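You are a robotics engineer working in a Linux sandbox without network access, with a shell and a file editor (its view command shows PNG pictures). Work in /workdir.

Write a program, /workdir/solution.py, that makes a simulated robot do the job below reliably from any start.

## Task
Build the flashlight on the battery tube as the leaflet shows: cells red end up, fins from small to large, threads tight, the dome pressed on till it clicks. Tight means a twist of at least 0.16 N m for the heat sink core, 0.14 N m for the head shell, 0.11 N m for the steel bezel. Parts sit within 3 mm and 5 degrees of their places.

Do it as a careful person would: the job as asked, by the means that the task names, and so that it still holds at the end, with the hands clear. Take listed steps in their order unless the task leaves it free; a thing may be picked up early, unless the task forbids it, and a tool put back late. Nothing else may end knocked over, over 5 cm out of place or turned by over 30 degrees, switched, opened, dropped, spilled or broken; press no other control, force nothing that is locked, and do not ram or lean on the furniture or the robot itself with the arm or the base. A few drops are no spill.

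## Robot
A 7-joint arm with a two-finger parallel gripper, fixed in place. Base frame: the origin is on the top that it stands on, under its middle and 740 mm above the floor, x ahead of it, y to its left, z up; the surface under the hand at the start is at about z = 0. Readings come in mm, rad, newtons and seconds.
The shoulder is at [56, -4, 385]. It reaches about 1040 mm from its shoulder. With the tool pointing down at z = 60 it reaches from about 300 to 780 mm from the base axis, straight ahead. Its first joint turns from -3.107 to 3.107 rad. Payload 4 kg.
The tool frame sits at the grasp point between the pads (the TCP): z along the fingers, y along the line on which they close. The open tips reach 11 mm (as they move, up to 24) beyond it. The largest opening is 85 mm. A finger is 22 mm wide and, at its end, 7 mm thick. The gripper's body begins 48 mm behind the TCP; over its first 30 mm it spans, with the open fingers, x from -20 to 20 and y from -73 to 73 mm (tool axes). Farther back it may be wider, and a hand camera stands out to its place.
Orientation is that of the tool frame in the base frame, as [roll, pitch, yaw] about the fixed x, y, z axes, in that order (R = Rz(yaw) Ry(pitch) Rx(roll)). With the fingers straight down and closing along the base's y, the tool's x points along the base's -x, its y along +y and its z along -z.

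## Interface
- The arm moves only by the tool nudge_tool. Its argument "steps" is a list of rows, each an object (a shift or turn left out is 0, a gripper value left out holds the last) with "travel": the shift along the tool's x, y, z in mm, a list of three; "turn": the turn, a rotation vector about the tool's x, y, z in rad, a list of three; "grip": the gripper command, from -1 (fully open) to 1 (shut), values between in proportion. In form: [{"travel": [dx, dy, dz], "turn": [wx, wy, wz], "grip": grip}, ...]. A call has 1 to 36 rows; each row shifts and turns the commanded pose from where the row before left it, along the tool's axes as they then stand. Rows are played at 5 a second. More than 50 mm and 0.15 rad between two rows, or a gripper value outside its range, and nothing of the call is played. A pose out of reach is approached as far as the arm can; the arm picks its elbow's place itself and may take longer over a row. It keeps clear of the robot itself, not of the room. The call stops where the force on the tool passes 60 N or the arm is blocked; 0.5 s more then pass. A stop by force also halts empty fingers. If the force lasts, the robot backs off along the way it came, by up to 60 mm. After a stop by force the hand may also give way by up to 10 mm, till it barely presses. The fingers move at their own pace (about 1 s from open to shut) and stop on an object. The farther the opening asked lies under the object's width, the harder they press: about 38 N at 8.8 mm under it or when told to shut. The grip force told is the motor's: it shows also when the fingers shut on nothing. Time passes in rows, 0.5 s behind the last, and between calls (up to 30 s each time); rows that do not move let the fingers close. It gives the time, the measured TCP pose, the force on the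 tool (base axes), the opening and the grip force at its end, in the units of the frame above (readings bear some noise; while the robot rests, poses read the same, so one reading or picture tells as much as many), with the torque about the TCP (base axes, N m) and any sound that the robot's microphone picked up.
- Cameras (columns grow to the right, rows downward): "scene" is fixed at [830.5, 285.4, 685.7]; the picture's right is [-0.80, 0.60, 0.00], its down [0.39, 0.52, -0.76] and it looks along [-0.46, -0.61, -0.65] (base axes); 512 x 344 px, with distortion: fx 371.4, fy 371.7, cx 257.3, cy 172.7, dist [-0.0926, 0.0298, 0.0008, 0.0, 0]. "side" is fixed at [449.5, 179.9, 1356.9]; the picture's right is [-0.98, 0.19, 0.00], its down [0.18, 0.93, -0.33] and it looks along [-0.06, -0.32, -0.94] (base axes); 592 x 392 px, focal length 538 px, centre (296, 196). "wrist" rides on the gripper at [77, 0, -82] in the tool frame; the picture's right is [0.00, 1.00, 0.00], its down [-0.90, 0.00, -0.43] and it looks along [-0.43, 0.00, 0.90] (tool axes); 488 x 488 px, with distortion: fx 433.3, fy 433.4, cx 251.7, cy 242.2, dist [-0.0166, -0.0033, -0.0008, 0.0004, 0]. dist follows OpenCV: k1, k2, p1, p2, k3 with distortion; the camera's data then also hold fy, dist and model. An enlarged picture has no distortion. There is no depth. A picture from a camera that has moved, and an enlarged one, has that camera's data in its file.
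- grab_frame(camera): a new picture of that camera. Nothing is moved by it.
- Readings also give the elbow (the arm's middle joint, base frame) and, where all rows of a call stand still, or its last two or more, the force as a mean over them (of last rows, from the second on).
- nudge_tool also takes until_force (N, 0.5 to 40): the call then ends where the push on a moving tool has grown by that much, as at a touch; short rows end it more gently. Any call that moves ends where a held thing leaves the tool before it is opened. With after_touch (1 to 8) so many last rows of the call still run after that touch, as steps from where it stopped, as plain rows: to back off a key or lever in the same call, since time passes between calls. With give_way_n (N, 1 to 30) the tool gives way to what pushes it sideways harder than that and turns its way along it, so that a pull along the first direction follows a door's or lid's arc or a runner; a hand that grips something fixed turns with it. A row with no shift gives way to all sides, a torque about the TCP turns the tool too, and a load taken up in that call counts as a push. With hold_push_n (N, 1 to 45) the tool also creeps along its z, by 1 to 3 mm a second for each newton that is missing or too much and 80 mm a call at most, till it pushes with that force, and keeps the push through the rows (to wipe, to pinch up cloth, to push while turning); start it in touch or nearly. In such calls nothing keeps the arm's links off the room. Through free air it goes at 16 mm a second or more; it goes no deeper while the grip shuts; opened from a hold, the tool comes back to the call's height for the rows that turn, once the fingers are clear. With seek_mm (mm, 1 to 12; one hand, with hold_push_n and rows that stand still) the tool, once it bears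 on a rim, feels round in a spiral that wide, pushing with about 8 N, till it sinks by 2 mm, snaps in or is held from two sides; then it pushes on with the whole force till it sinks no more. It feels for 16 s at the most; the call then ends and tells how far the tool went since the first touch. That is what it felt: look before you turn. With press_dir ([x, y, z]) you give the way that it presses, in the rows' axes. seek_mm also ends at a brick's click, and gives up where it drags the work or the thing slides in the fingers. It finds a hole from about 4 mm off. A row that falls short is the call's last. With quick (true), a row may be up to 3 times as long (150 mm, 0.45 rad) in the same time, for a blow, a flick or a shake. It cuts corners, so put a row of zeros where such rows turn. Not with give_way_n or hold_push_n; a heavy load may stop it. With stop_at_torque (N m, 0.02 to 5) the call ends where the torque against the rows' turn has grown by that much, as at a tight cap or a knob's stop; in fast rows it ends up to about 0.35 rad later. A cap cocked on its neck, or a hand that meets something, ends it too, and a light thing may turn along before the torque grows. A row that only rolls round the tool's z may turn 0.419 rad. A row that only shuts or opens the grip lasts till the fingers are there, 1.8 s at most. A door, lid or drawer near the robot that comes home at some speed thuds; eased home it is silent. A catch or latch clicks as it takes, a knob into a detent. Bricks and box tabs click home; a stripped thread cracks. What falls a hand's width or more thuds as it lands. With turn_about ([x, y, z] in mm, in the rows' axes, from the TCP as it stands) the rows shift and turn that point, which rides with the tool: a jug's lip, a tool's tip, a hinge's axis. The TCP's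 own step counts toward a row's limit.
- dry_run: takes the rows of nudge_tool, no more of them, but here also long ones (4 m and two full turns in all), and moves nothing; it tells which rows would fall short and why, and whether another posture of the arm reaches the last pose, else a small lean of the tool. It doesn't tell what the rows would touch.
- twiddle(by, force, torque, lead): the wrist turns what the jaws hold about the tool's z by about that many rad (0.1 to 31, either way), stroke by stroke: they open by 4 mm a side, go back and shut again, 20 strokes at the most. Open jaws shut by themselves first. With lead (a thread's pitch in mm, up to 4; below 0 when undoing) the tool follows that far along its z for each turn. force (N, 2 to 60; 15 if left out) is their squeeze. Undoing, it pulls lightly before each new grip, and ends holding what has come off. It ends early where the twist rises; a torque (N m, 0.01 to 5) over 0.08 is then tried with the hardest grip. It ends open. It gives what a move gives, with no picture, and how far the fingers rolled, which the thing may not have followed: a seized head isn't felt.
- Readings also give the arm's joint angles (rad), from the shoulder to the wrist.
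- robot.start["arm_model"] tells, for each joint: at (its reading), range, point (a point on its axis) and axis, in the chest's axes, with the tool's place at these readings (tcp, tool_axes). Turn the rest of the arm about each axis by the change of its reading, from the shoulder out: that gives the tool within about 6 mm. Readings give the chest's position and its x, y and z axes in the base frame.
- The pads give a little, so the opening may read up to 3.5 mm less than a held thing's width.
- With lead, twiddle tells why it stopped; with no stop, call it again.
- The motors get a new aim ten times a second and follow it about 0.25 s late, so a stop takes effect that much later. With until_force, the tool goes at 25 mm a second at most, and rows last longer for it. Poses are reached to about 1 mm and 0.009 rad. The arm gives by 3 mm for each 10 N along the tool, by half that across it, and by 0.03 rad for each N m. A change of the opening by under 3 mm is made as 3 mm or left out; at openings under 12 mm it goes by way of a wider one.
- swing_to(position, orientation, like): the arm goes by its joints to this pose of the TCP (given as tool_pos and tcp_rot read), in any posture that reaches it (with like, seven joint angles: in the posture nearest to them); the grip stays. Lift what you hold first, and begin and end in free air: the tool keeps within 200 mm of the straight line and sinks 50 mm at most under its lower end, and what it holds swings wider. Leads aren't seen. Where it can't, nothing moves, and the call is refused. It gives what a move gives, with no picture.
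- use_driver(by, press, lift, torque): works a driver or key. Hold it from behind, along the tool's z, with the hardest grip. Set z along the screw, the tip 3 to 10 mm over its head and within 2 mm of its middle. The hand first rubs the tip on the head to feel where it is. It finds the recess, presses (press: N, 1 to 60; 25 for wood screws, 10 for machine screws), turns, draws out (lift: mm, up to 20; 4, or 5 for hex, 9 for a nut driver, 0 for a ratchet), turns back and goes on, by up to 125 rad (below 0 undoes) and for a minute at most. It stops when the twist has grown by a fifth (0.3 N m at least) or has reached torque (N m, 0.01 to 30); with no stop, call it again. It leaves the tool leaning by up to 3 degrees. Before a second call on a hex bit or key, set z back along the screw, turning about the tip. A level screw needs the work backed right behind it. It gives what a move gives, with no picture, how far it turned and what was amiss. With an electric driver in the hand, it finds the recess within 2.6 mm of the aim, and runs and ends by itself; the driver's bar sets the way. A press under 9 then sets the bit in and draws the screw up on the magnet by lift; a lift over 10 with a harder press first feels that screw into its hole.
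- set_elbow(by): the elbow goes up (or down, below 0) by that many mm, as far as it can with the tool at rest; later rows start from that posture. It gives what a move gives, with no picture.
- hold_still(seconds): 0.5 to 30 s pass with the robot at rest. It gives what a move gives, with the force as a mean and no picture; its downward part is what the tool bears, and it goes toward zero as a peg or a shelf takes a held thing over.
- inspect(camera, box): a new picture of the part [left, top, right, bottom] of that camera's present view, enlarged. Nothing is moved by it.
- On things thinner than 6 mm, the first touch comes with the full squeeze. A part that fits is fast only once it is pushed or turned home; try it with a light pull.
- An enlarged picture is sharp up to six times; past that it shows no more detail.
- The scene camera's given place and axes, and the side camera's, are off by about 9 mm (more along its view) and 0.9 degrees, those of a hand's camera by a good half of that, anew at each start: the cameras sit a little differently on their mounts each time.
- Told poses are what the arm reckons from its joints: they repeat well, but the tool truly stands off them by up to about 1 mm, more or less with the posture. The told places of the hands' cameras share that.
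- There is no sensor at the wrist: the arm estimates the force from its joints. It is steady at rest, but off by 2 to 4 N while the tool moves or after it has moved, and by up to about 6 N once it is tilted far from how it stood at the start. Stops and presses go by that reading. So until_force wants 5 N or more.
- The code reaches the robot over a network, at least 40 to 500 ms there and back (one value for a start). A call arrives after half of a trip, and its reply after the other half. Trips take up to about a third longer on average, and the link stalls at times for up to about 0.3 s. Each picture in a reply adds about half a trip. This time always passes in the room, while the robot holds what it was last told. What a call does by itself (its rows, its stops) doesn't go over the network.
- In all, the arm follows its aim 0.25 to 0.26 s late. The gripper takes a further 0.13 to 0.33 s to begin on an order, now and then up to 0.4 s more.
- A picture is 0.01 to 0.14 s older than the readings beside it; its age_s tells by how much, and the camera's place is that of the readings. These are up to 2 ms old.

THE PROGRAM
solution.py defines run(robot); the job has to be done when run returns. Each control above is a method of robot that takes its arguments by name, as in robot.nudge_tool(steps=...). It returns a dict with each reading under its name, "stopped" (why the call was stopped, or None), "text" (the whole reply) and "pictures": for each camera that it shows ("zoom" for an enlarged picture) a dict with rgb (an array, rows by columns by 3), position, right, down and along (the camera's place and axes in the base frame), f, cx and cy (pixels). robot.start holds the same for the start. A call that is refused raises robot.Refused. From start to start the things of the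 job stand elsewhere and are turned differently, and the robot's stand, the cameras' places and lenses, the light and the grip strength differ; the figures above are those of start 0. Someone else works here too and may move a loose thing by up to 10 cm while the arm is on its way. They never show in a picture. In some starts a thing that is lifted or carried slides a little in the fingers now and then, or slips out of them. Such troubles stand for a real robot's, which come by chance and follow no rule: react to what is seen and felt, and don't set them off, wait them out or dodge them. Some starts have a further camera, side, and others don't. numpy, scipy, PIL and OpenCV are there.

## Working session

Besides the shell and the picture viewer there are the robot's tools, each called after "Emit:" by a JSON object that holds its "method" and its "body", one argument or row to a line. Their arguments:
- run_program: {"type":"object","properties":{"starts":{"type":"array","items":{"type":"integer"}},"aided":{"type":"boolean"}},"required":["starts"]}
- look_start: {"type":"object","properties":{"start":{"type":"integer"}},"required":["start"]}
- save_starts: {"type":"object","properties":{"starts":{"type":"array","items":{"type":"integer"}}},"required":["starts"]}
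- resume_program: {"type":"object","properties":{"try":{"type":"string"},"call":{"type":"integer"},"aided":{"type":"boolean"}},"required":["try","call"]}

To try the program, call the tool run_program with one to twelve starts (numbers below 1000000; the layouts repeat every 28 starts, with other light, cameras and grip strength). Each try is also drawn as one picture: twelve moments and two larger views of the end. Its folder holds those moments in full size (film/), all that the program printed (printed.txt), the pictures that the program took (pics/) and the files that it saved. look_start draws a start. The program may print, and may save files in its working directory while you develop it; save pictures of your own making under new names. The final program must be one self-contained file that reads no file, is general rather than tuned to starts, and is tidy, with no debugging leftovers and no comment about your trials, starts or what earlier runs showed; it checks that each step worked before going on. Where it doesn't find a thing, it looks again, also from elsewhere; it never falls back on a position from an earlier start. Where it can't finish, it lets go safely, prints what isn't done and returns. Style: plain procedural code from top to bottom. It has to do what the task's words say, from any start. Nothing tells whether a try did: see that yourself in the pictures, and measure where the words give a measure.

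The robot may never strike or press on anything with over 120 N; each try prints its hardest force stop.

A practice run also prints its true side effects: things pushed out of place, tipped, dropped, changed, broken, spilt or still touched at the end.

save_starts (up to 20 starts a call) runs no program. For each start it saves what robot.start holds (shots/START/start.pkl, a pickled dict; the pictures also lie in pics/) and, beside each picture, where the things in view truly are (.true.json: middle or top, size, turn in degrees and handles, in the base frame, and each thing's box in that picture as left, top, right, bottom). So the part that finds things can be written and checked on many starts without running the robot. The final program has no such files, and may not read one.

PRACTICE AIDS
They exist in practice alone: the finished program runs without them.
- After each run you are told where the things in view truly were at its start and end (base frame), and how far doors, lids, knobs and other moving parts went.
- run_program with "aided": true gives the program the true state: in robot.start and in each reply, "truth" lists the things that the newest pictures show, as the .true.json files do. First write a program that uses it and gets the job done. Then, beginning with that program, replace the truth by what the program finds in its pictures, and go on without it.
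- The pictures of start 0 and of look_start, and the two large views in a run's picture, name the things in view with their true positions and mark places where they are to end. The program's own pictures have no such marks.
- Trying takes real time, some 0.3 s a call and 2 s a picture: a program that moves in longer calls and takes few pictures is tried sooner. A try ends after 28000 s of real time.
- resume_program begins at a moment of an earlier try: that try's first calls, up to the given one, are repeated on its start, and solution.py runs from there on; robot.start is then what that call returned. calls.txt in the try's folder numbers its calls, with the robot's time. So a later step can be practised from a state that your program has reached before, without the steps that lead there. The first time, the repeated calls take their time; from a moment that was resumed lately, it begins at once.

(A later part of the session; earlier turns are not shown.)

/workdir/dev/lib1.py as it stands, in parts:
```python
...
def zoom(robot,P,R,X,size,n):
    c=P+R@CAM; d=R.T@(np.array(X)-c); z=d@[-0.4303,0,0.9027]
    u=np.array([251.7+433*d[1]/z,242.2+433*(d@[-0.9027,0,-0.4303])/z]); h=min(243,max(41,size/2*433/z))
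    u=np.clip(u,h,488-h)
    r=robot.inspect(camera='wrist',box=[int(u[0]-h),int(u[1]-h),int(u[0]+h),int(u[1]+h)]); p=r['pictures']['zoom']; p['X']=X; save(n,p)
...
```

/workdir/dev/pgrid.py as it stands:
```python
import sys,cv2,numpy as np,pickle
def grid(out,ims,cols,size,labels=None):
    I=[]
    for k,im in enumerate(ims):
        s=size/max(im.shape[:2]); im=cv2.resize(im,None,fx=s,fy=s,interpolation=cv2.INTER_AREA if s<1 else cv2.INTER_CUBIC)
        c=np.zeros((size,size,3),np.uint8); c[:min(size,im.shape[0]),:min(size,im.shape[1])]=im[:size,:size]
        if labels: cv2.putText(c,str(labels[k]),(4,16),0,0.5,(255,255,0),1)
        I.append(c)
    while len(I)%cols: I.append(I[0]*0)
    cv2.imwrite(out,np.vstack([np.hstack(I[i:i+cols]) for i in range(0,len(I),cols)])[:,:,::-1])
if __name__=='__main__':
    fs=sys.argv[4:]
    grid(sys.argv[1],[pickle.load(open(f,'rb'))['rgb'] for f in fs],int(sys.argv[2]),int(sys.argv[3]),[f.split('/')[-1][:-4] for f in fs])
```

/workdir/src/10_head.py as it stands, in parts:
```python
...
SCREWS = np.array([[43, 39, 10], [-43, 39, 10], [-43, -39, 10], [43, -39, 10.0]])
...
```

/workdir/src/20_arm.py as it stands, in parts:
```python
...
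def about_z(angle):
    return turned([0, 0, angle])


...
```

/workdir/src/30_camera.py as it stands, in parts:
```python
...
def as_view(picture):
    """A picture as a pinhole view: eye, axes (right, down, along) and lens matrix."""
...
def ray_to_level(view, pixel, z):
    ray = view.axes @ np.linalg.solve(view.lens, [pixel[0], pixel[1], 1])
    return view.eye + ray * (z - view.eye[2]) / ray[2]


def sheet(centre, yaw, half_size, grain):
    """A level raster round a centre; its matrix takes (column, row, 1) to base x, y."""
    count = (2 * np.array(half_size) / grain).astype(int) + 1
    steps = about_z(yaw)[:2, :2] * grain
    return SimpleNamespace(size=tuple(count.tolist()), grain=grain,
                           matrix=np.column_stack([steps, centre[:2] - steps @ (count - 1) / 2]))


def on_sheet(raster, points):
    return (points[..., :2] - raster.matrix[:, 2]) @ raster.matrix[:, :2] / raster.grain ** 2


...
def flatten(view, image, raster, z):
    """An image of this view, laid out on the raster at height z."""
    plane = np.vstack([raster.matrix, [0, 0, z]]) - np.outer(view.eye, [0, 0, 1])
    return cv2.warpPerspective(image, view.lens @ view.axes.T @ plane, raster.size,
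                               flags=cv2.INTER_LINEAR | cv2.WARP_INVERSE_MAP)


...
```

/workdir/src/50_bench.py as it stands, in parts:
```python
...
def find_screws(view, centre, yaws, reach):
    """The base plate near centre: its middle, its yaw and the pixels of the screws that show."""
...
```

```bash
cd /workdir; cat src/70_build* src/80_run* src/90_dev*; cat runs/053_start33/trace.txt; ls runs/053_start33 runs/053_start33/pics
```

```text
# ---------------------------------------------------------------- building

def line_up(job, place):
    """Bring the held part's underside over the place; the arm misses small moves, so it sinks as it corrects."""
    for _ in range(4):
        miss = (place - held_pose(job)[0]) * [1, 1, 0]
        if np.linalg.norm(miss) < 0.45:
            break
        shift(job, miss - UP)


def insert(job, name, seat, attempt):
    """Lower the held part to where it is let go or screwed on; False if it does not get there.

    Each further attempt aims a little to another side. A ring that is well on the core slides home by itself.
    """
    entry, stop = SEATS[name][1], seat[2] + SEATS[name][2] - SEATS[name][0]
    over = seat * [1, 1, 0] + entry * UP
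    plan = plan_placing(job, [(0, over + 10 * UP)])
    if not plan or not travel(job, *placing_pose(job, over + 22 * UP, plan[1])) or not still_holding(job) or not check_hold(job):
        return False
    if slant(job) > 1.3 * SLANTS[name]:
        return False
    follow(job, between(job.aim, placing_pose(job, over + 10 * UP, plan[1]), 10, 0.06))
    line_up(job, over - 0.8 * job.rot[:, 0] * (name == "spacer") + about_z(2.4 * attempt) @ [0.6 * (attempt > 1), 0, 0])
    trace("lined up", name, held_pose(job)[0] - over, held_pose(job)[1])
    depth = held_pose(job)[0][2] - stop + 2
    slide = max(entry - stop - 14, 0)
    first, count = int(min(depth - slide, held_pose(job)[0][2] - entry + 10)), int(np.ceil(slide / 4))
    stopped = lower(job, [1] * first + [slide / max(count, 1)] * count + [1] * int(round(depth - slide - first)), force=6)
    trace("lowered", name, bool(stopped), held_pose(job)[0] - seat, held_pose(job)[0][2] - stop)
    if name in SLIDERS and held_pose(job)[0][2] < entry - 11:
        return True
    if stopped and name not in SLIDERS and still_holding(job) and held_pose(job)[0][2] > stop + 2:
        heed(job, job.robot.nudge_tool(steps=[{}] * 2, hold_push_n=10, seek_mm=3))
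        lose_aim(job)
        trace("sought", held_pose(job)[0] - seat, held_pose(job)[0][2] - stop)
    if still_holding(job) and held_pose(job)[0][2] > stop + 2:
        lower(job, [2] * 4 + [4] * int((entry + 12 - held_pose(job)[0][2]) / 4), UP, 8)
        return False
    return True


def screw_tight(job, name):
    """Turn the part down till it is tight; False if the twist never rises."""
    for _ in range(4):
        reply = heed(job, job.robot.twiddle(by=25, force=25, torque=2 * THREADS[name], lead=1.5))
        lose_aim(job)
        trace("twiddle", reply["stopped"], reply.get("fingers rolled"), reply.get("strokes"), job.pos)
        if reply["stopped"]:
            return "torque" in reply["stopped"]
    return False


def press_dome(job, seat):
    """Press on the dome's top with shut fingers, harder and harder; True once it has clicked."""
    top = seat + (SHAPES["dome"].height + tip_reach(0)) * UP
    set_jaws(job, 0)
    follow(job, between(job.aim, (top + 12 * UP, about_z(np.arctan2(*-job.rot[1::-1, 0])) @ DOWNWARD), 20))
    if lower(job, [1] * 18, force=6):
        for force in (15, 25, 35, 45):
            if not clicked(job):
                heed(job, job.robot.nudge_tool(steps=[{}] * 8, hold_push_n=force))
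                trace("press", force, job.pos - top, job.heard)
        if not clicked(job):
            heed(job, job.robot.nudge_tool(steps=[{"travel": [0, 0, 1]}] * 3 + [{}] * 3))
        heed(job, job.robot.nudge_tool(steps=[{"travel": [0, 0, -5]}] * 5))
        lose_aim(job)
    shift(job, 35 * UP, 20)
    set_jaws(job, 60)
    return clicked(job)


def clicked(job):
    return "snap" in job.heard or "click" in job.heard


def find_on_stack(job, name, seat):
    """The pose of a part that is on or over its seat; None if it is seen there from no side."""
    shape, solids, drop = SHAPES[name], stack_near(job, seat, 30), SEATS[name][1] - seat[2]
    for attempt in range(3):
        guesses = [(0, [0.7, 0.7, 3, 0.04, 0.04, 0.04])]
        if attempt:
            spin = about_z(2 * attempt - 3) @ about_z(np.arctan2(seat[1], seat[0])) @ DOWNWARD
            travel(job, seat * [1, 1, 0] + (SEATS[name][1] + shape.height + 50) * UP, spin, WIDE_OPEN)
            guesses += [(height, [3, 3, 5, 0.2, 0.2, 0.2]) for height in np.linspace(0, drop, int(drop / 10) + 2)]
        view = look(job, seat + (drop * (attempt > 0) + shape.height) / 2 * UP,
                    2 * np.hypot(shape.radius, shape.height / 2) + 30 + drop * (attempt > 0) / 2)
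        fit = max((fit_pose(shape, (seat + height * UP, UP), [view], spread, solids=solids) for height, spread in guesses),
                  key=lambda fit: fit.edges + fit.paint / 4 + recognised(job, name, fit))
        trace("seat", name, fit.pose[0] - seat, fit.pose[1], round(fit.edges, 2), round(fit.paint, 2))
        if recognised(job, name, fit):
            return fit.pose
    return None


def is_seated(pose, seat):
    return np.linalg.norm((pose[0] - seat)[:2]) < 6 and pose[0][2] - seat[2] < 4.2 and pose[1][2] > np.cos(0.13)


def fit_part(job, name, seat):
    """Fetch a part and fit it, afresh wherever it goes astray; one that slips out may still fall into its seat."""
    missing_near = None
    for attempt in range(10):
        fetch(job, name, missing_near)
        job.heard = ""
        placed = insert(job, name, seat, attempt)
        missing_near = None if still_holding(job) and not placed else job.pos
        if missing_near is None:
            if attempt % 3 == 2:
                stand_up(job)
            continue
        fast = name not in THREADS or still_holding(job) and screw_tight(job, name)
        let_go(job)
        pose = find_on_stack(job, name, seat) if stack_near(job, missing_near, 100) else None
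        if pose and fast and is_seated(pose, seat) and (name != "dome" or press_dome(job, seat)):
            add_to_stack(job, name, seat)
            update_skyline(job)
            return
        if pose:
            trace("not seated", name, fast)
            job.loose.append(new_item(name, SHAPES[name], pose))
            missing_near = None
    raise RuntimeError(f"the {name} could not be fitted")


def new_job(robot):
    job = SimpleNamespace(robot=robot, camera=as_view(robot.start["pictures"]["wrist"]), mount_error=np.zeros(6),
                          balance=np.zeros(2), held=None, heard="", loose=[], built=[], stands=[], misses=[], drags=[], leads=[],
                          eye_offsets=[], ground=sheet(np.zeros(2), 0, (10, 10), 2))
    heed(job, robot.start)
    lose_aim(job)
    job.skyline = np.full(job.ground.size[::-1], 280.0)
    return job


def prepare(job):
    shift(job, 90 * UP)
    find_work_place(job)
    calibrate(job)
    if abs(job.plate_yaw - job.heading) < 0.35:
        lay_out(job, job.tube - about_z(job.plate_yaw) @ TUBE_ON_BENCH, job.plate_yaw)
    add_to_stack(job, "tube", job.tube)
    views = survey(job, survey_spots(job), 470)
    job.balance[:] = colour_cast(views)
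    map_bench(job, views)
    take_stock(job, views)
    update_skyline(job)
    job.pockets = find_pockets(job)


def build(job):
    for index in range(len(job.built) - 1, len(ORDER)):
        checkpoint(job)
        name = ORDER[index]
        seat = job.pockets[index] if name == "cell" else job.tube + SEATS[name][0] * UP
        if name == "spacer":
            seat = seat + 13 * ORDER[:index].count("spacer") * UP
        job.seat = seat
        fit_part(job, name, seat)


def give_up(job, trouble):
    """Put down whatever is in the fingers and say what is left to do."""
    print(f"Not done: {trouble}. Still to fit: {', '.join(ORDER[max(len(job.built) - 1, 0):])}.")
    if job.held:
        try:
            stand_up(job)
        except (RuntimeError, job.robot.Refused):
            pass
    if job.held:
        lower(job, [4] * 100)
        let_go(job)


def run(robot):
    job = new_job(robot)
    try:
        prepare(job)
        build(job)
    except (RuntimeError, robot.Refused) as trouble:
        give_up(job, trouble)
    shift(job, 60 * UP)


import pickle, time, zlib, base64, traceback
cv2.setNumThreads(1)
np.set_printoptions(precision=2, suppress=True, linewidth=200)
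DEV = SimpleNamespace(best={}, job=None, truth=None, rate=0, kinds=ORDER, dropped=set(), random=None, t=0, calls=0, fits=0, view=None, log=[], pics=[])
STATES = {}
def trace(*a):
    line = ' '.join(' '.join(map(str, (f"[{DEV.calls} {DEV.t:.0f}s]", *a))).replace('array', '').split())
    open('trace.txt', 'a').write(line + '\n')
    if a[0] in ('FAILED', 'DONE'): print(line)
def keep(name, obj): pickle.dump(obj, open(name + '.pkl', 'wb'))
def bare(view): return SimpleNamespace(**{**vars(view), 'maps': {}})
def lean(i): return SimpleNamespace(name=i.name, pose=i.pose, shape=SimpleNamespace(corners=i.shape.corners, radius=i.shape.radius, height=i.shape.height))
def checkpoint(job):
    state = {k: v for k, v in vars(job).items() if k not in ('robot', 'camera')}
    state['loose'] = [SimpleNamespace(**{**vars(i), 'views': [], 'shape': [n for n in SHAPES if SHAPES[n] is i.shape][0]}) for i in job.loose]
    state['built'] = [SimpleNamespace(**{**vars(i), 'views': [], 'shape': i.name}) for i in job.built]
    open(f'state_{len(job.built) - 1:02d}.bin', 'wb').write(zlib.compress(pickle.dumps((DEV.t, DEV.calls, state))))
    trace('---- checkpoint', len(job.built) - 1, (ORDER + ['end'])[len(job.built) - 1], f'cpu {time.process_time():.0f}')
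class Spy:
    def due(self, k):
        job = DEV.job
        if not DEV.rate or not job or not job.held or len(k) > 1 or len(k['steps']) < 3: return False
        if sum(np.linalg.norm(r.get('travel', 0)) for r in k['steps']) < 40 or (len(job.built), 1) in DEV.dropped or job.held.name not in DEV.kinds: return False
        return held_pose(job)[0][2] > 25 and DEV.random.random() < DEV.rate
    def drop(self, k):
        job = DEV.job; DEV.dropped.add((len(job.built), 1)); rows = k['steps']; i = DEV.random.integers(0, len(rows) - 1)
        rows[i]['grip'] = grip_value(job.opening + 12)
        self.r.nudge_tool(steps=rows[:i + 4])
        reply = self.r.nudge_tool(steps=[{'grip': 1}])
        return dict(reply, stopped='DEV: the held thing left the tool')
    def tell(self):
        self.r.hold_still(seconds=2)
        p = self.start['pictures']; camera = 'side' if 'side' in p else 'scene'; h, w = p[camera]['rgb'].shape[:2]
        things = self.r.grab_frame(camera=camera)['truth']; things = things['things'] if isinstance(things, dict) else things
        job = DEV.job; known = [middle_of(i.shape, i.pose) for i in job.loose + job.built]
        trace('TRUTH', job.held and job.held.name, 'from', job.held and held_pose(job)[0].round(), [(t['name'], t['centre'], t.get('tilt')) for t in things if t.get('size') and max(t['size']) < 75 and 'stand' not in t['name'] and min(np.linalg.norm(k - t['centre']) for k in known) > 7])
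    def __init__(self, robot): self.r, self.start, self.Refused = robot, robot.start, robot.Refused
    def __getattr__(self, name):
        def call(**k):
            DEV.calls += 1
            reply = self.drop(k) if name == 'nudge_tool' and self.due(k) else getattr(self.r, name)(**k)
            if reply.get('truth'): DEV.truth = reply['truth']
            if 'left the tool' in (reply.get('stopped') or '') and DEV.truth: self.tell()
            DEV.t = reply.get('time', DEV.t)
            DEV.log.append(f"{DEV.calls} {name} {({a: (len(b) if a == 'steps' else b) for a, b in k.items() if a not in ('like', 'position', 'orientation')})} | " + ' '.join(f"{n}={reply.get(n)}" for n in ('time', 'tool_pos', 'force', 'ft_torque', 'gripper_width', 'stopped')))
            extra = [l for l in reply['text'].splitlines() if 'sound' in l.lower() or 'heard' in l.lower()]
            if reply.get('stopped') and 'until_force' not in k or extra or 'seek_mm' in k or 'hold_push_n' in k: trace('  !', name, reply.get('stopped'), extra, reply.get('force'), reply['text'][:300] if 'seek_mm' in k else '')
            return reply
        return call
_look, _fit, _survey = look, fit_pose, survey
def look(job, point=None, span=None):
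    DEV.view = _look(job, point, span); DEV.view.call = DEV.calls
    return DEV.view
def survey(job, spots, distance):
    views = _survey(job, spots, distance)
    keep(f'survey_{DEV.calls}', (SimpleNamespace(**{k: v for k, v in vars(job).items() if k not in ('robot', 'loose', 'built', 'held')}, loose=[lean(i) for i in job.loose], built=[lean(i) for i in job.built]), [bare(v) for v in views]))
    return views
def fit_pose(shape, pose, views, spread, frame=np.eye(3), solids=(), finest=0.2):
    fit = _fit(shape, pose, views, spread, frame, solids, finest)
    if finest < 0.8 and views and (views[0] is DEV.view or views[-1] is DEV.view) and fit.edges >= DEV.best.get(DEV.view.call, 0) * (views[0] is not DEV.view):
        DEV.best[DEV.view.call] = fit.edges
        name = [n for n in SHAPES if SHAPES[n] is shape][0]
        things = DEV.truth['things'] if isinstance(DEV.truth, dict) else DEV.truth
        if things and DEV.job and fit.edges > 0.55:
            m = middle_of(shape, fit.pose); t = min((t for t in things if 'centre' in t and 'size' in t), key=lambda t: np.linalg.norm(m - t['centre']) + abs(max(t['size'][:2]) - 2 * shape.radius))
            open('bias.txt', 'a').write(repr((name, DEV.view.call, bool(DEV.job.held), t['name'], (t['centre'] - m).round(2).tolist(), views[0].tool[1].round(3).tolist(), m.round(1).tolist(), np.round(DEV.job.tube, 2).tolist())) + '\n')
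        keep(f'fit_{DEV.view.call:04d}', (name, bare(DEV.view), pose, fit, [([n for n in SHAPES if SHAPES[n] is s][0], p) for s, p in solids]))
    return fit
def run(robot):
    spy = Spy(robot)
    job = new_job(spy) if robot.start['time'] < 1 else None
    try:
        if job is None:
            DEV.t, DEV.calls, state = min((pickle.loads(zlib.decompress(base64.b64decode(s))) for s in STATES.values()),
                                          key=lambda s: np.linalg.norm(s[2]['pos'] - robot.start['tool_pos']))
            job = SimpleNamespace(robot=spy, **state)
            job.camera = as_view(robot.grab_frame(camera='wrist')['pictures']['wrist']); DEV.calls += 1
            for item in job.loose + job.built: item.shape = SHAPES[item.shape]
            heed(job, robot.start)
        else:
            prepare(job)
            trace('stock', [(i.name, round(float(i.merit), 2)) for i in job.loose if i.merit < 0.25], len(job.loose))
        DEV.job, DEV.random = job, np.random.default_rng(int(abs(job.tube[0] * 1000)))
        build(job)
        checkpoint(job); shift(job, 60 * UP); trace('DONE')
    except Exception:
        trace('FAILED', traceback.format_exc()[-400:] if 'RuntimeError' not in traceback.format_exc() else traceback.format_exc().splitlines()[-1])
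    open('log.txt', 'w').write('\n'.join(DEV.log))
def restore(robot, key=None):
    spy = Spy(robot)
    states = {k: pickle.loads(zlib.decompress(base64.b64decode(s))) for k, s in STATES.items()}
    _, _, state = states[key or list(states)[0]]
    job = SimpleNamespace(robot=spy, **state)
    job.camera = as_view(robot.grab_frame(camera='wrist')['pictures']['wrist']); DEV.scene = robot.grab_frame(camera='scene')['pictures']['scene']
    for item in job.loose + job.built: item.shape = SHAPES[item.shape]
    heed(job, robot.start); lose_aim(job)
    return job
def snap(job, tag, point, span, camera='scene'):
    p = getattr(DEV, 'scene', None) or job.robot.start['pictures'][camera]; v = as_view(p); c = project(v, point); h = max(span / 2 * pixels_per_mm(v, point), 25)
    rgb = job.robot.inspect(camera=camera, box=[int(c[0] - h), int(c[1] - h), int(c[0] + h), int(c[1] + h)])['pictures']['zoom']['rgb']
    cv2.imwrite(f'x_{tag}.png', rgb[..., ::-1])
def wsnap(job, tag, point, span):
    cv2.imwrite(f'x_{tag}.png', look(job, point, span).rgb[..., ::-1])
[14 13s] FAILED RuntimeError: the battery tube was not found
runs/053_start33:
calls.txt
film
film.png
log.txt
pics
printed.txt
solution.py
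trace.txt

runs/053_start33/pics:
000_scene.json
000_scene.png
000_side.json
000_side.png
000_wrist.json
000_wrist.png
005_zoom.json
005_zoom.png
007_zoom.json
007_zoom.png
009_zoom.json
009_zoom.png
011_zoom.json
011_zoom.png
014_zoom.json
014_zoom.png
016_zoom.json
016_zoom.png
```

```bash
cd /workdir; cat runs/053_start33/log.txt | cut -c1-220; cat dev/py; dev/py - <<'E'
import cv2, numpy as np, glob
fs=sorted(glob.glob('runs/053_start33/pics/*.png'))
ims=[cv2.resize(cv2.imread(f),(440,400)) for f in fs]
while len(ims)%3: ims.append(ims[0]*0)
cv2.imwrite('dev/a.png',np.vstack([np.hstack(ims[i:i+3]) for i in range(0,len(ims),3)]))
E
```

```text
1 nudge_tool {'steps': 2} | time=1.0 tool_pos=[412.5, -194.6, 363.1] force=[-2.2, 1.6, 0.9] ft_torque=[-0.28, -0.35, 0.02] gripper_width=85.3 stopped=None
2 nudge_tool {'steps': 10} | time=3.6 tool_pos=[426.1, -204.5, 323.2] force=[-3.4, 0.6, 0.5] ft_torque=[-0.06, -0.54, 0.3] gripper_width=85.3 stopped=None
3 swing_to {} | time=5.4 tool_pos=[425.9, -204.8, 323.4] force=[-2.9, -0.1, 0.5] ft_torque=[0.06, -0.39, 0.18] gripper_width=85.3 stopped=None
4 inspect {'camera': 'wrist', 'box': [105, 97, 396, 388]} | time=None tool_pos=None force=None ft_torque=None gripper_width=None stopped=None
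5 nudge_tool {'steps': 1} | time=6.5 tool_pos=[426.0, -243.0, 323.0] force=[-2.3, 1.6, -0.3] ft_torque=[-0.15, -0.32, 0.19] gripper_width=85.3 stopped=None
6 inspect {'camera': 'wrist', 'box': [104, 97, 396, 389]} | time=None tool_pos=None force=None ft_torque=None gripper_width=None stopped=None
7 nudge_tool {'steps': 3} | time=7.9 tool_pos=[355.5, -193.4, 323.0] force=[0.0, 0.9, 0.2] ft_torque=[-0.06, 0.09, 0.09] gripper_width=85.3 stopped=None
8 inspect {'camera': 'wrist', 'box': [106, 97, 398, 389]} | time=None tool_pos=None force=None ft_torque=None gripper_width=None stopped=None
9 nudge_tool {'steps': 5} | time=9.8 tool_pos=[478.9, -187.5, 322.6] force=[-2.9, 0.9, 1.9] ft_torque=[-0.06, -0.44, 0.23] gripper_width=85.3 stopped=None
10 inspect {'camera': 'wrist', 'box': [105, 96, 397, 388]} | time=None tool_pos=None force=None ft_torque=None gripper_width=None stopped=None
11 nudge_tool {'steps': 3} | time=11.2 tool_pos=[407.8, -127.8, 323.7] force=[0.2, 0.7, 0.6] ft_torque=[0.1, -0.11, 0.1] gripper_width=85.3 stopped=None
12 inspect {'camera': 'wrist', 'box': [106, 96, 397, 387]} | time=None tool_pos=None force=None ft_torque=None gripper_width=None stopped=None
13 nudge_tool {'steps': 5} | time=13.2 tool_pos=[409.6, -298.8, 322.8] force=[-1.9, 1.3, 0.6] ft_torque=[-0.05, -0.32, 0.23] gripper_width=85.3 stopped=None
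14 inspect {'camera': 'wrist', 'box': [105, 95, 397, 387]} | time=None tool_pos=None force=None ft_torque=None gripper_width=None stopped=None
#!/bin/bash
cd /workdir; OMP_NUM_THREADS=1 OPENBLAS_NUM_THREADS=1 PYTHONDONTWRITEBYTECODE=1 PYTHONPATH=$PYTHONPATH:/workdir/dev exec python3 "$@"
```

View /workdir/dev/a.png

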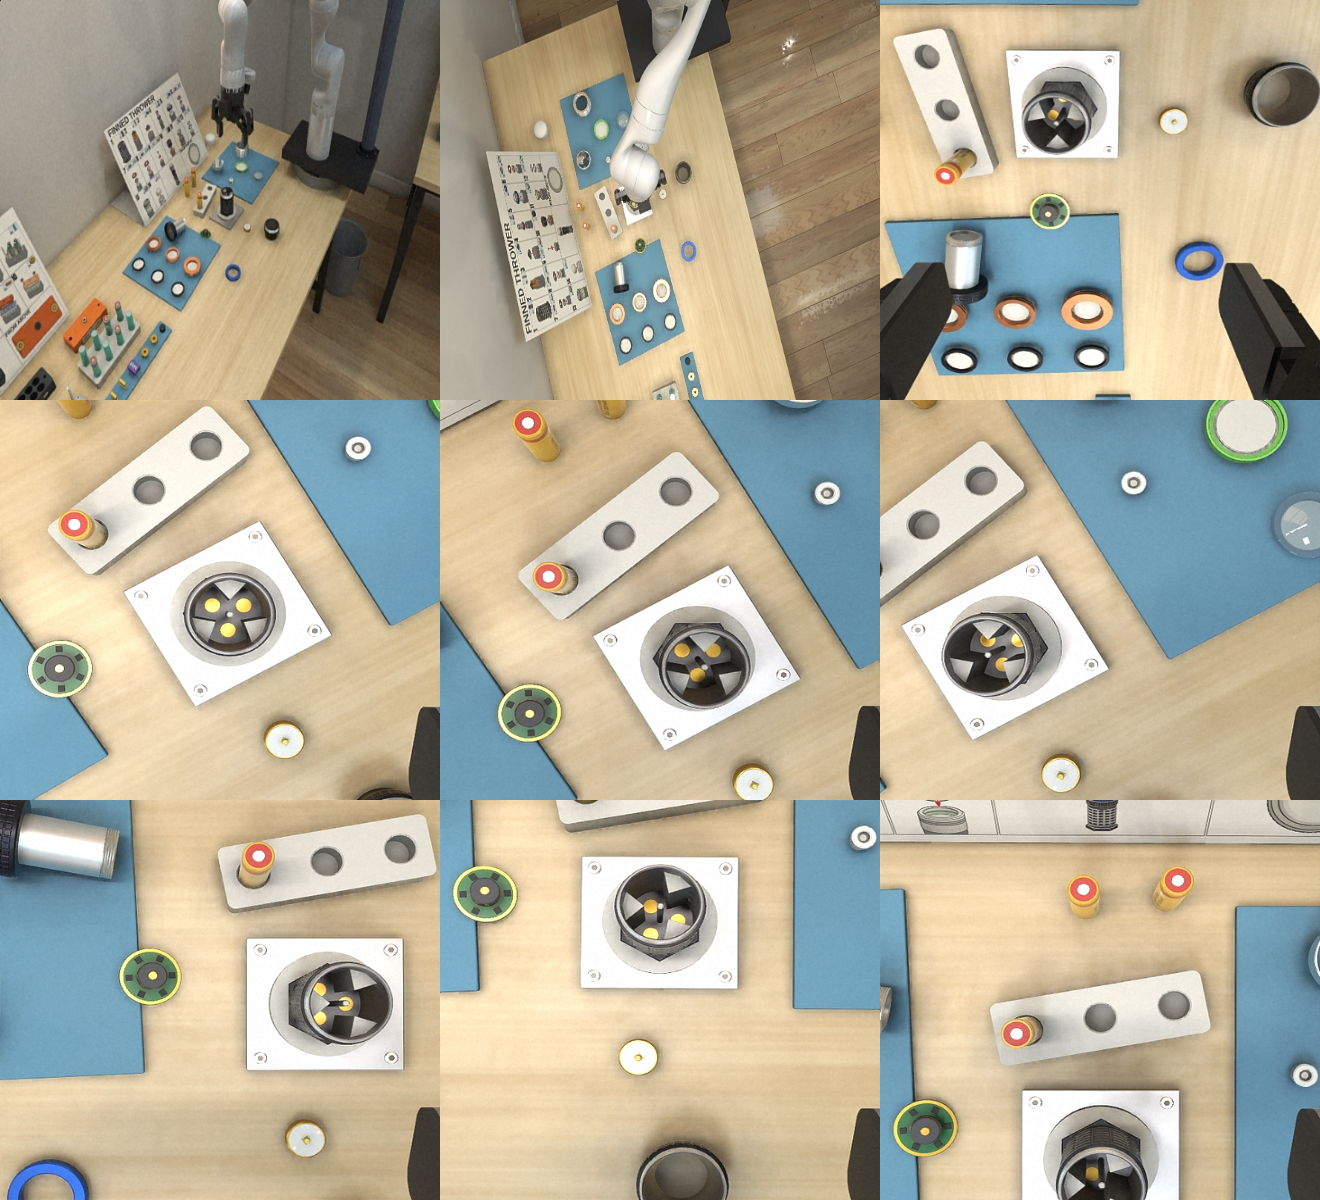

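```bash
cd /workdir; cat dev/d.py; cat runs/053_start33/pics/005_zoom.json; cat runs/053_start33/printed.txt | head -40; dev/py - <<'E'
import cv2, numpy as np, glob
fs=['runs/053_start33/pics/005_zoom.png','runs/053_start33/pics/011_zoom.png', sorted(glob.glob('runs/053_start34/pics/*zoom.png'))[0], sorted(glob.glob('runs/053_start45/pics/*zoom.png'))[0]]
ims=[cv2.resize(cv2.imread(f),(650,650)) for f in fs]
print(cv2.imread(fs[0]).shape)
cv2.imwrite('dev/a.png',np.vstack([np.hstack(ims[i:i+2]) for i in range(0,len(ims),2)]))
E
```

```text
import sys,glob,pickle,time,json; sys.path.insert(0,'/workdir/dev'); sys.path.insert(0,'/workdir')
from solution import *
import solution as S
from pgrid import grid
HE=np.array([2.81,1.33,-11.7,*np.radians([-0.055,-0.019,-0.073])])
def old(n,d='runs/011_start12/',he=HE):
    out=[]
    for f in sorted(glob.glob('/workdir/'+d+n+'_?.pkl')):
        v=as_view(pickle.load(open(f,'rb'))); rot=v.told[1]@CAMERA_AXES.T; v.tool=(v.told[0]-rot@[77,0,-82.],rot); v.opening=85
        v.eye,v.axes=remount(v.told,he); v.balance=np.zeros(2); out.append(v)
    return out
def overlay(v,shape,pose,solids=(),size=400,span=None,col=(255,0,255)):
    c=project(v,pose[0]+pose[1]*shape.height/2); half=(span or 2.5*np.hypot(shape.radius,shape.height/2))/2*pixels_per_mm(v,pose[0])
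    k=size/(2*half); M=np.array([[k,0,size/2-k*c[0]],[0,k,size/2-k*c[1]]])
    im=cv2.warpAffine(v.rgb,M,(size,size),flags=cv2.INTER_CUBIC)
    p,_=contour(v,shape,pose,solids)
    for u in (project(v,p)@M[:,:2].T+M[:,2] if col else []): cv2.circle(im,(int(u[0]*16),int(u[1]*16)),14,col,-1,cv2.LINE_AA,4)
    return im
def tilt(a): return np.degrees(angle_between(a,UP))
def ld(f): return pickle.load(open(f,'rb'))
NAMES={'yellow cell':'cell','driver board':'board','dimmer ring':'dimmer','spacer ring':'spacer','small copper fin':'small fin','medium copper fin':'medium fin','large copper fin':'large fin','led pill':'pill','centring ring':'centring ring','reflector':'reflector','glow gasket':'gasket','domed lens':'lens','heat sink core':'core'}
def truth(s):
    out={}
    for f in glob.glob(f'/workdir/shots/{s%28}/pics/*.true.json'):
        T=json.load(open(f)); T=T if isinstance(T,list) else T.get('things',T)
        for t in T:
            if t.get('name') in NAMES: out[(NAMES[t['name']],tuple(t.get('middle') or t.get('centre') or t.get('center') or t.get('pos')))]=t
    return out
def surveys():
    return {int(f.split('start')[1].split('/')[0]):f for f in sorted(glob.glob('/workdir/runs/*/survey.pkl')) if f>'/workdir/runs/012'}
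def lsurvey(f):
    job,V,pads=ld(f)
    for v in V: v.maps={}
    job.balance[:]=colour_cast(V); job.ground=sheet(job.middle,job.heading,(720,420),2)
    return job,V,pads
def state(run,k):
    import zlib
    t,c,st=pickle.loads(zlib.decompress(open(f'/workdir/runs/{run}/state_{k:02d}.bin','rb').read())); job=SimpleNamespace(**st)
    for i in job.loose+job.built: i.shape=SHAPES[i.shape]
    return job
{"position": [410.0, -234.6, 430.2], "right": [-0.8663, 0.4995, -0.0004], "down": [0.4995, 0.8663, -0.0042], "along": [-0.0018, -0.0038, -1.0], "f": 723.5, "cx": 246.0, "cy": 243.1, "age_s": 0.128}[14 13s] FAILED RuntimeError: the battery tube was not found
(488, 488, 3)
```

View /workdir/dev/a.png

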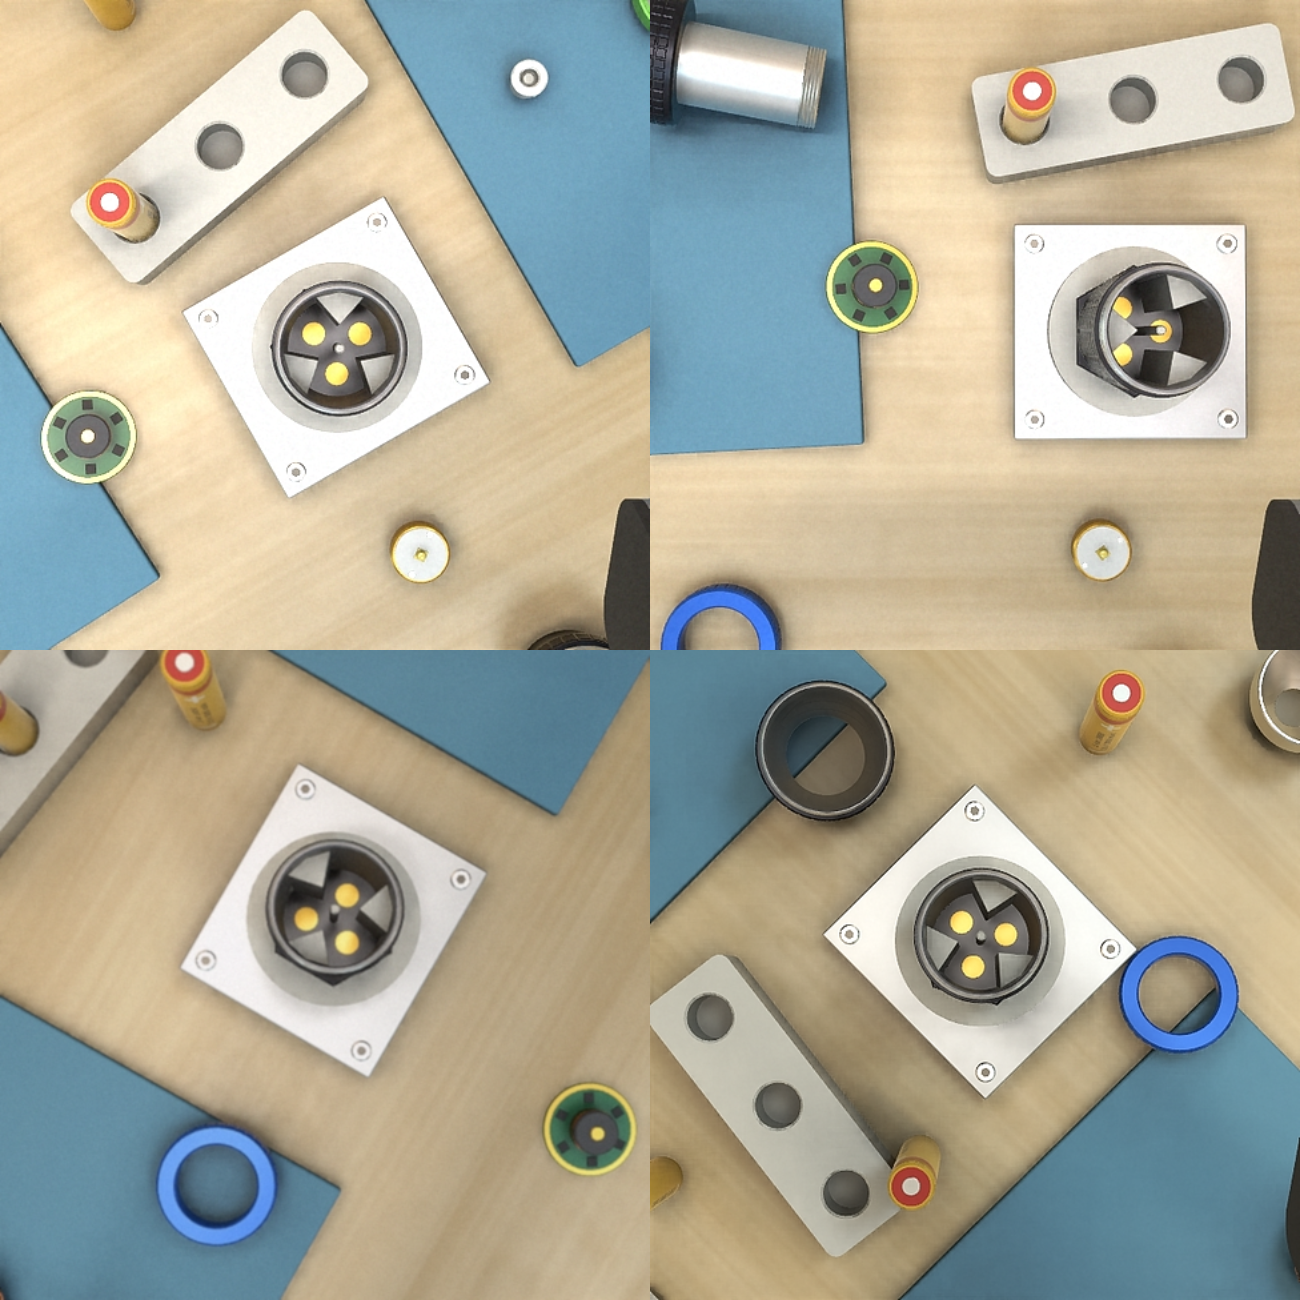

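```bash
cd /workdir; cat > dev/v.py <<'E'
from d import *
from PIL import Image
def load(f):
    j=json.load(open(f.replace('.png','.json'))); j['rgb']=np.array(Image.open(f).convert('RGB')); return as_view(j)
runs={}
for d in sorted(glob.glob('runs/0[2-9]*_start*')):
    fs=sorted(glob.glob(d+'/pics/*zoom.png'))
    if fs and int(fs[0].split('/')[-1][:3])<12: runs[int(d.split('start')[1])]=fs
print(len(runs), sorted(runs))
def tmpl(vals):
    radii = np.hypot(*np.mgrid[-14:15, -14:15]) * 0.4
    return np.interp(radii, *vals).astype(np.float32)
T0=tmpl(([0, 1.6, 2.2, 3.7, 4.2, 4.8], [0.1, 0.1, 1, 1, 0.55, 0.7]))
patches=[]
for s,fs in sorted(runs.items()):
    v=load(fs[0]); c=ray_to_level(v,(244,244),0)
    centre,yaw,px=find_screws(v,c,np.arange(-1.57,1.57,0.03),80)
    raster=sheet(centre,0,(80,80),0.4); grey=flatten(v,v.rgb.astype(np.float32).mean(-1),raster,10)
    m=np.pad(cv2.matchTemplate(grey,T0,cv2.TM_CCOEFF_NORMED),14)
    sc=[]
    for x,y in on_sheet(raster,centre+SCREWS@about_z(yaw).T).round().astype(int):
        _,a,_,p=cv2.minMaxLoc(m[y-6:y+7,x-6:x+7]); sc.append(round(a,2)); x,y=x-6+p[0],y-6+p[1]
        patches.append((s,grey[y-16:y+17,x-16:x+17]))
    print(s,len(px),sc, end=' | ')
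ims=[cv2.resize(p,(50,50)) for s,p in patches]
while len(ims)%24: ims.append(ims[0]*0)
cv2.imwrite('dev/a.png',np.vstack([np.hstack(ims[i:i+24]) for i in range(0,len(ims),24)]))
E
dev/py dev/v.py
```

```text
57 [0, 1, 2, 3, 4, 5, 6, 7, 8, 9, 10, 11, 12, 13, 14, 15, 16, 17, 18, 19, 20, 21, 22, 24, 25, 26, 27, 28, 29, 30, 31, 32, 33, 34, 35, 36, 37, 38, 39, 40, 42, 44, 45, 46, 48, 49, 50, 52, 53, 54, 55, 56, 63, 68, 70, 72, 76]
0 2 [0.73, 0.7, 0.58, 0.53] | 1 3 [0.71, 0.87, 0.67, 0.59] | 2 3 [0.61, 0.68, 0.73, 0.58] | 3 3 [0.59, 0.75, 0.72, 0.62] | 4 4 [0.68, 0.87, 0.71, 0.6] | 5 4 [0.76, 0.87, 0.77, 0.66] | 6 3 [0.69, 0.66, 0.56, 0.61] | 7 4 [0.62, 0.77, 0.84, 0.69] | 8 3 [0.65, 0.84, 0.61, 0.52] | 9 2 [0.61, 0.81, 0.59, 0.5] | 10 4 [0.61, 0.77, 0.62, 0.63] | 11 3 [0.69, 0.8, 0.67, 0.55] | 12 2 [0.51, 0.49, 0.63, 0.84] | 13 1 [0.58, 0.72, 0.58, 0.5] | 14 4 [0.77, 0.79, 0.66, 0.65] | 15 4 [0.62, 0.72, 0.7, 0.65] | 16 4 [0.74, 0.86, 0.68, 0.61] | 17 1 [0.54, 0.53, 0.59, 0.73] | 18 3 [0.87, 0.85, 0.58, 0.76] | 19 1 [0.72, 0.56, 0.58, 0.58] | 20 4 [0.73, 0.81, 0.83, 0.68] | 21 3 [0.65, 0.69, 0.64, 0.55] | 22 4 [0.77, 0.82, 0.8, 0.63] | 24 4 [0.82, 0.87, 0.86, 0.82] | 25 2 [0.75, 0.85, 0.58, 0.59] | 26 4 [0.8, 0.82, 0.8, 0.68] | 27 3 [0.72, 0.71, 0.69, 0.6] | 28 2 [0.64, 0.74, 0.58, 0.52] | 29 4 [0.65, 0.76, 0.67, 0.61] | 30 4 [0.8, 0.69, 0.63, 0.63] | 31 4 [0.66, 0.69, 0.69, 0.64] | 32 3 [0.62, 0.82, 0.67, 0.51] | 33 2 [0.63, 0.66, 0.56, 0.45] | 34 3 [0.64, 0.83, 0.71, 0.54] | 35 3 [0.78, 0.75, 0.61, 0.58] | 36 1 [0.52, 0.76, 0.53, 0.47] | 37 2 [0.57, 0.61, 0.81, 0.54] | 38 3 [0.59, 0.61, 0.68, 0.79] | 39 4 [0.62, 0.88, 0.89, 0.73] | 40 2 [0.6, 0.53, 0.64, 0.78] | 42 3 [0.64, 0.82, 0.79, 0.59] | 44 2 [0.56, 0.56, 0.78, 0.61] | 45 2 [0.51, 0.65, 0.55, 0.62] | 46 4 [0.64, 0.84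, 0.89, 0.78] | 48 3 [0.78, 0.74, 0.61, 0.54] | 49 3 [0.64, 0.82, 0.68, 0.6] | 50 2 [0.75, 0.76, 0.57, 0.54] | 52 2 [0.79, 0.72, 0.58, 0.55] | 53 3 [0.63, 0.68, 0.64, 0.46] | 54 3 [0.69, 0.85, 0.64, 0.51] | 55 4 [0.76, 0.81, 0.63, 0.69] | 56 3 [0.67, 0.81, 0.7, 0.58] | 63 3 [0.72, 0.75, 0.65, 0.6] | 68 4 [0.69, 0.65, 0.67, 0.82] | 70 3 [0.64, 0.86, 0.65, 0.53] | 72 3 [0.59, 0.85, 0.91, 0.8] | 76 3 [0.8, 0.65, 0.56, 0.78] | [ WARN:0@5.397] global loadsave.cpp:1063 imwrite_ Unsupported depth image for selected encoder is fallbacked to CV_8U.
```

View /workdir/dev/a.png

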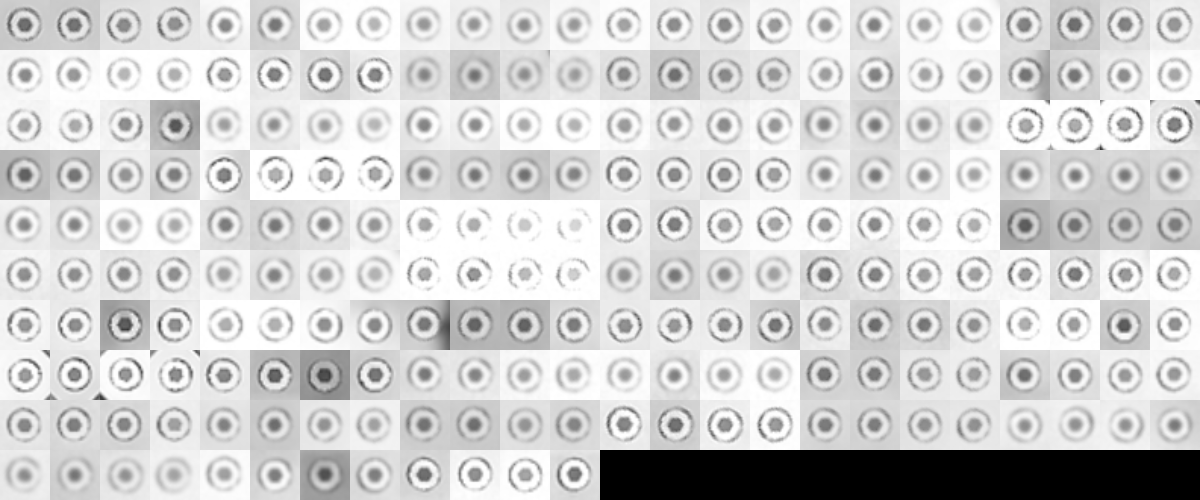

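```bash
cd /workdir; cat >> dev/v.py <<'E'
print()
R=np.hypot(*np.mgrid[-16:17,-16:17])*0.4
N=np.array([(p-p[R<5.7].mean())/p[R<5.7].std() for s,p in patches]); M=N.mean(0)
for r in np.arange(0,6.4,0.3): print(round(r,1), M[np.abs(R-r)<0.2].mean().round(2), end=' | ')
print()
for vals in [([0,1.5,2.4,3.2,3.9,4.7],[0,0,1,1,0.35,0.85]),([0,1.4,2.3,3.2,3.9,4.6],[0,0,1,1,0.3,0.85]),([0,1.5,2.3,3.3,4.0,4.7],[0,0,1,1,0.3,0.85]),([0,1.5,2.3,3.2,4.0,4.6],[0,0,1,1,0.2,0.9])]:
    T=tmpl(vals); sc=np.array([cv2.matchTemplate(p,T,cv2.TM_CCOEFF_NORMED).max() for s,p in patches])
    print(vals, np.percentile(sc,[0,2,10,50,90]).round(2))
E
dev/py dev/v.py 2>/dev/null | tail -6
```

```text
0 2 [0.73, 0.7, 0.58, 0.53] | 1 3 [0.71, 0.87, 0.67, 0.59] | 2 3 [0.61, 0.68, 0.73, 0.58] | 3 3 [0.59, 0.75, 0.72, 0.62] | 4 4 [0.68, 0.87, 0.71, 0.6] | 5 4 [0.76, 0.87, 0.77, 0.66] | 6 3 [0.69, 0.66, 0.56, 0.61] | 7 4 [0.62, 0.77, 0.84, 0.69] | 8 3 [0.65, 0.84, 0.61, 0.52] | 9 2 [0.61, 0.81, 0.59, 0.5] | 10 4 [0.61, 0.77, 0.62, 0.63] | 11 3 [0.69, 0.8, 0.67, 0.55] | 12 2 [0.51, 0.49, 0.63, 0.84] | 13 1 [0.58, 0.72, 0.58, 0.5] | 14 4 [0.77, 0.79, 0.66, 0.65] | 15 4 [0.62, 0.72, 0.7, 0.65] | 16 4 [0.74, 0.86, 0.68, 0.61] | 17 1 [0.54, 0.53, 0.59, 0.73] | 18 3 [0.87, 0.85, 0.58, 0.76] | 19 1 [0.72, 0.56, 0.58, 0.58] | 20 4 [0.73, 0.81, 0.83, 0.68] | 21 3 [0.65, 0.69, 0.64, 0.55] | 22 4 [0.77, 0.82, 0.8, 0.63] | 24 4 [0.82, 0.87, 0.86, 0.82] | 25 2 [0.75, 0.85, 0.58, 0.59] | 26 4 [0.8, 0.82, 0.8, 0.68] | 27 3 [0.72, 0.71, 0.69, 0.6] | 28 2 [0.64, 0.74, 0.58, 0.52] | 29 4 [0.65, 0.76, 0.67, 0.61] | 30 4 [0.8, 0.69, 0.63, 0.63] | 31 4 [0.66, 0.69, 0.69, 0.64] | 32 3 [0.62, 0.82, 0.67, 0.51] | 33 2 [0.63, 0.66, 0.56, 0.45] | 34 3 [0.64, 0.83, 0.71, 0.54] | 35 3 [0.78, 0.75, 0.61, 0.58] | 36 1 [0.52, 0.76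, 0.53, 0.47] | 37 2 [0.57, 0.61, 0.81, 0.54] | 38 3 [0.59, 0.61, 0.68, 0.79] | 39 4 [0.62, 0.88, 0.89, 0.73] | 40 2 [0.6, 0.53, 0.64, 0.78] | 42 3 [0.64, 0.82, 0.79, 0.59] | 44 2 [0.56, 0.56, 0.78, 0.61] | 45 2 [0.51, 0.65, 0.55, 0.62] | 46 4 [0.64, 0.84, 0.89, 0.78] | 48 3 [0.78, 0.74, 0.61, 0.54] | 49 3 [0.64, 0.82, 0.68, 0.6] | 50 2 [0.75, 0.76, 0.57, 0.54] | 52 2 [0.79, 0.72, 0.58, 0.55] | 53 3 [0.63, 0.68, 0.64, 0.46] | 54 3 [0.69, 0.85, 0.64, 0.51] | 55 4 [0.76, 0.81, 0.63, 0.69] | 56 3 [0.67, 0.81, 0.7, 0.58] | 63 3 [0.72, 0.75, 0.65, 0.6] | 68 4 [0.69, 0.65, 0.67, 0.82] | 70 3 [0.64, 0.86, 0.65, 0.53] | 72 3 [0.59, 0.85, 0.91, 0.8] | 76 3 [0.8, 0.65, 0.56, 0.78] | 
0.0 -2.33 | 0.3 -2.34 | 0.6 -2.34 | 0.9 -2.36 | 1.2 -2.25 | 1.5 -1.57 | 1.8 -1.24 | 2.1 0.02 | 2.4 0.77 | 2.7 0.97 | 3.0 0.99 | 3.3 0.74 | 3.6 0.1 | 3.9 -0.59 | 4.2 -0.81 | 4.5 -0.49 | 4.8 0.13 | 5.1 0.52 | 5.4 0.62 | 5.7 0.65 | 6.0 0.65 | 6.3 0.65 | 
([0, 1.5, 2.4, 3.2, 3.9, 4.7], [0, 0, 1, 1, 0.35, 0.85]) [0.52 0.71 0.79 0.85 0.89]
([0, 1.4, 2.3, 3.2, 3.9, 4.6], [0, 0, 1, 1, 0.3, 0.85]) [0.52 0.7  0.78 0.84 0.88]
([0, 1.5, 2.3, 3.3, 4.0, 4.7], [0, 0, 1, 1, 0.3, 0.85]) [0.55 0.73 0.81 0.86 0.9 ]
([0, 1.5, 2.3, 3.2, 4.0, 4.6], [0, 0, 1, 1, 0.2, 0.9]) [0.49 0.7  0.75 0.84 0.88]
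```

```bash
cd /workdir; grep -n "stock\|search\|examine\|FAILED\|checkpoint 12" runs/053_start45/trace.txt | cut -c1-220; ls runs/053_start45/*.pkl | grep survey
```

```text
5:[124 177s] stock [] 20
108:[370 662s] ---- checkpoint 12 pill cpu 38
109:[370 662s] search pill [ 866.98 -503.11 7.25]
110:[380 674s] examine pill 0.53 [ 867. -504. 7.] -> [ 868. -503. 6.] [-0.03 0.02 1. ] 0.89 0.98
111:[380 674s] search pill [ 867.24 -502.86 7.25]
112:[388 684s] examine pill 0.27 [ 867. -504. 6.] -> [ 867. -503. 8.] [-0.01 0.02 1. ] 0.84 0.96
113:[388 684s] search pill [ 866.86 -502.82 7.25]
114:[396 695s] examine pill 0.2 [ 943. -270. 18.] -> [ 939. -272. 14.] [-0.96 -0.2 -0.2 ] 0.64 0.1
115:[425 738s] examine pill 0.16 [180. 136. 12.] -> [180. 139. 5.] [ 0.56 0.57 -0.6 ] 0.61 0.41
116:[435 757s] examine pill 0.14 [ 843. -150. 17.] -> [ 839. -137. 18.] [ 0.49 0.87 -0. ] 0.43 0.12
117:[441 767s] examine pill 0.13 [ 866. -502. 12.] -> [ 867. -503. 7.] [-0.02 0.01 1. ] 0.89 0.98
118:[441 767s] search pill [ 866.86 -502.94 7.25]
119:[449 779s] examine pill 0.19 [ 939. -278. 12.] -> [ 938. -265. 12.] [-0.97 -0.1 -0.22] 0.68 0.0
120:[478 823s] examine pill 0.17 [180. 136. 11.] -> [180. 139. 5.] [ 0.56 0.56 -0.61] 0.58 0.47
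121:[484 832s] examine pill 0.12 [206. 110. 7.] -> [206. 110. 1.] [-0.15 0.23 -0.96] 0.51 0.37
122:[494 850s] examine pill 0.12 [ 848. -155. 18.] -> [ 856. -147. 20.] [-0.01 -0.09 1. ] 0.14 0.51
123:[502 863s] examine pill 0.08 [ 627. -162. 26.] -> [ 619. -172. 15.] [ 0.7 0.72 -0.04] 0.46 0.0
124:[522 895s] examine pill 0.12 [114. 202. 11.] -> [117. 198. 14.] [ 0.79 -0.6 -0.13] 0.23 0.07
125:[534 918s] examine pill 0.12 [198. 102. 18.] -> [208. 113. 12.] [-0.64 0.61 -0.47] 0.42 0.66
126:[543 933s] examine pill 0.11 [ -25. -223. 12.] -> [ -20. -229. 7.] [-0.08 0.11 -0.99] 0.19 0.0
127:[570 979s] examine pill 0.26 [284. 180. 7.] -> [275. 185. 11.] [-0.13 0.14 0.98] 0.14 0.54
128:[577 992s] examine pill 0.19 [ 95. -152. 7.] -> [ 90. -147. 14.] [ 0. -0.99 -0.15] 0.08 0.0
129:[584 1004s] examine pill 0.16 [ 448. -287. 12.] -> [ 445. -299. 7.] [ 0. -0.11 -0.99] 0.51 0.0
130:[589 1012s] examine pill 0.12 [223. 171. 10.] -> [234. 172. 13.] [ 0.72 0.7 -0.05] 0.46 0.0
131:[624 1068s] examine pill 0.15 [ 635. -200. 3.] -> [ 633. -198. 19.] [ 0.59 -0.07 0.81] 0.2 0.48
132:[632 1082s] examine pill 0.09 [ 829. -133. 18.] -> [ 827. -126. 24.] [0.64 0.76 0.12] 0.59 0.38
133:[636 1087s] examine pill 0.09 [ 803. -108. 18.] -> [826. -96. 24.] [ 0.32 -0.78 0.54] 0.25 0.47
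137:[644 1109s] examine pill 0.09 [470. 116. 22.] -> [472. 121. 20.] [-0.14 -0.34 0.93] 0.26 0.5
138:[644 1109s] FAILED RuntimeError: the pill was not found
runs/053_start45/survey_121.pkl
runs/053_start45/survey_376.pkl
runs/053_start45/survey_384.pkl
runs/053_start45/survey_392.pkl
runs/053_start45/survey_418.pkl
runs/053_start45/survey_445.pkl
runs/053_start45/survey_471.pkl
runs/053_start45/survey_513.pkl
runs/053_start45/survey_565.pkl
runs/053_start45/survey_616.pkl
```

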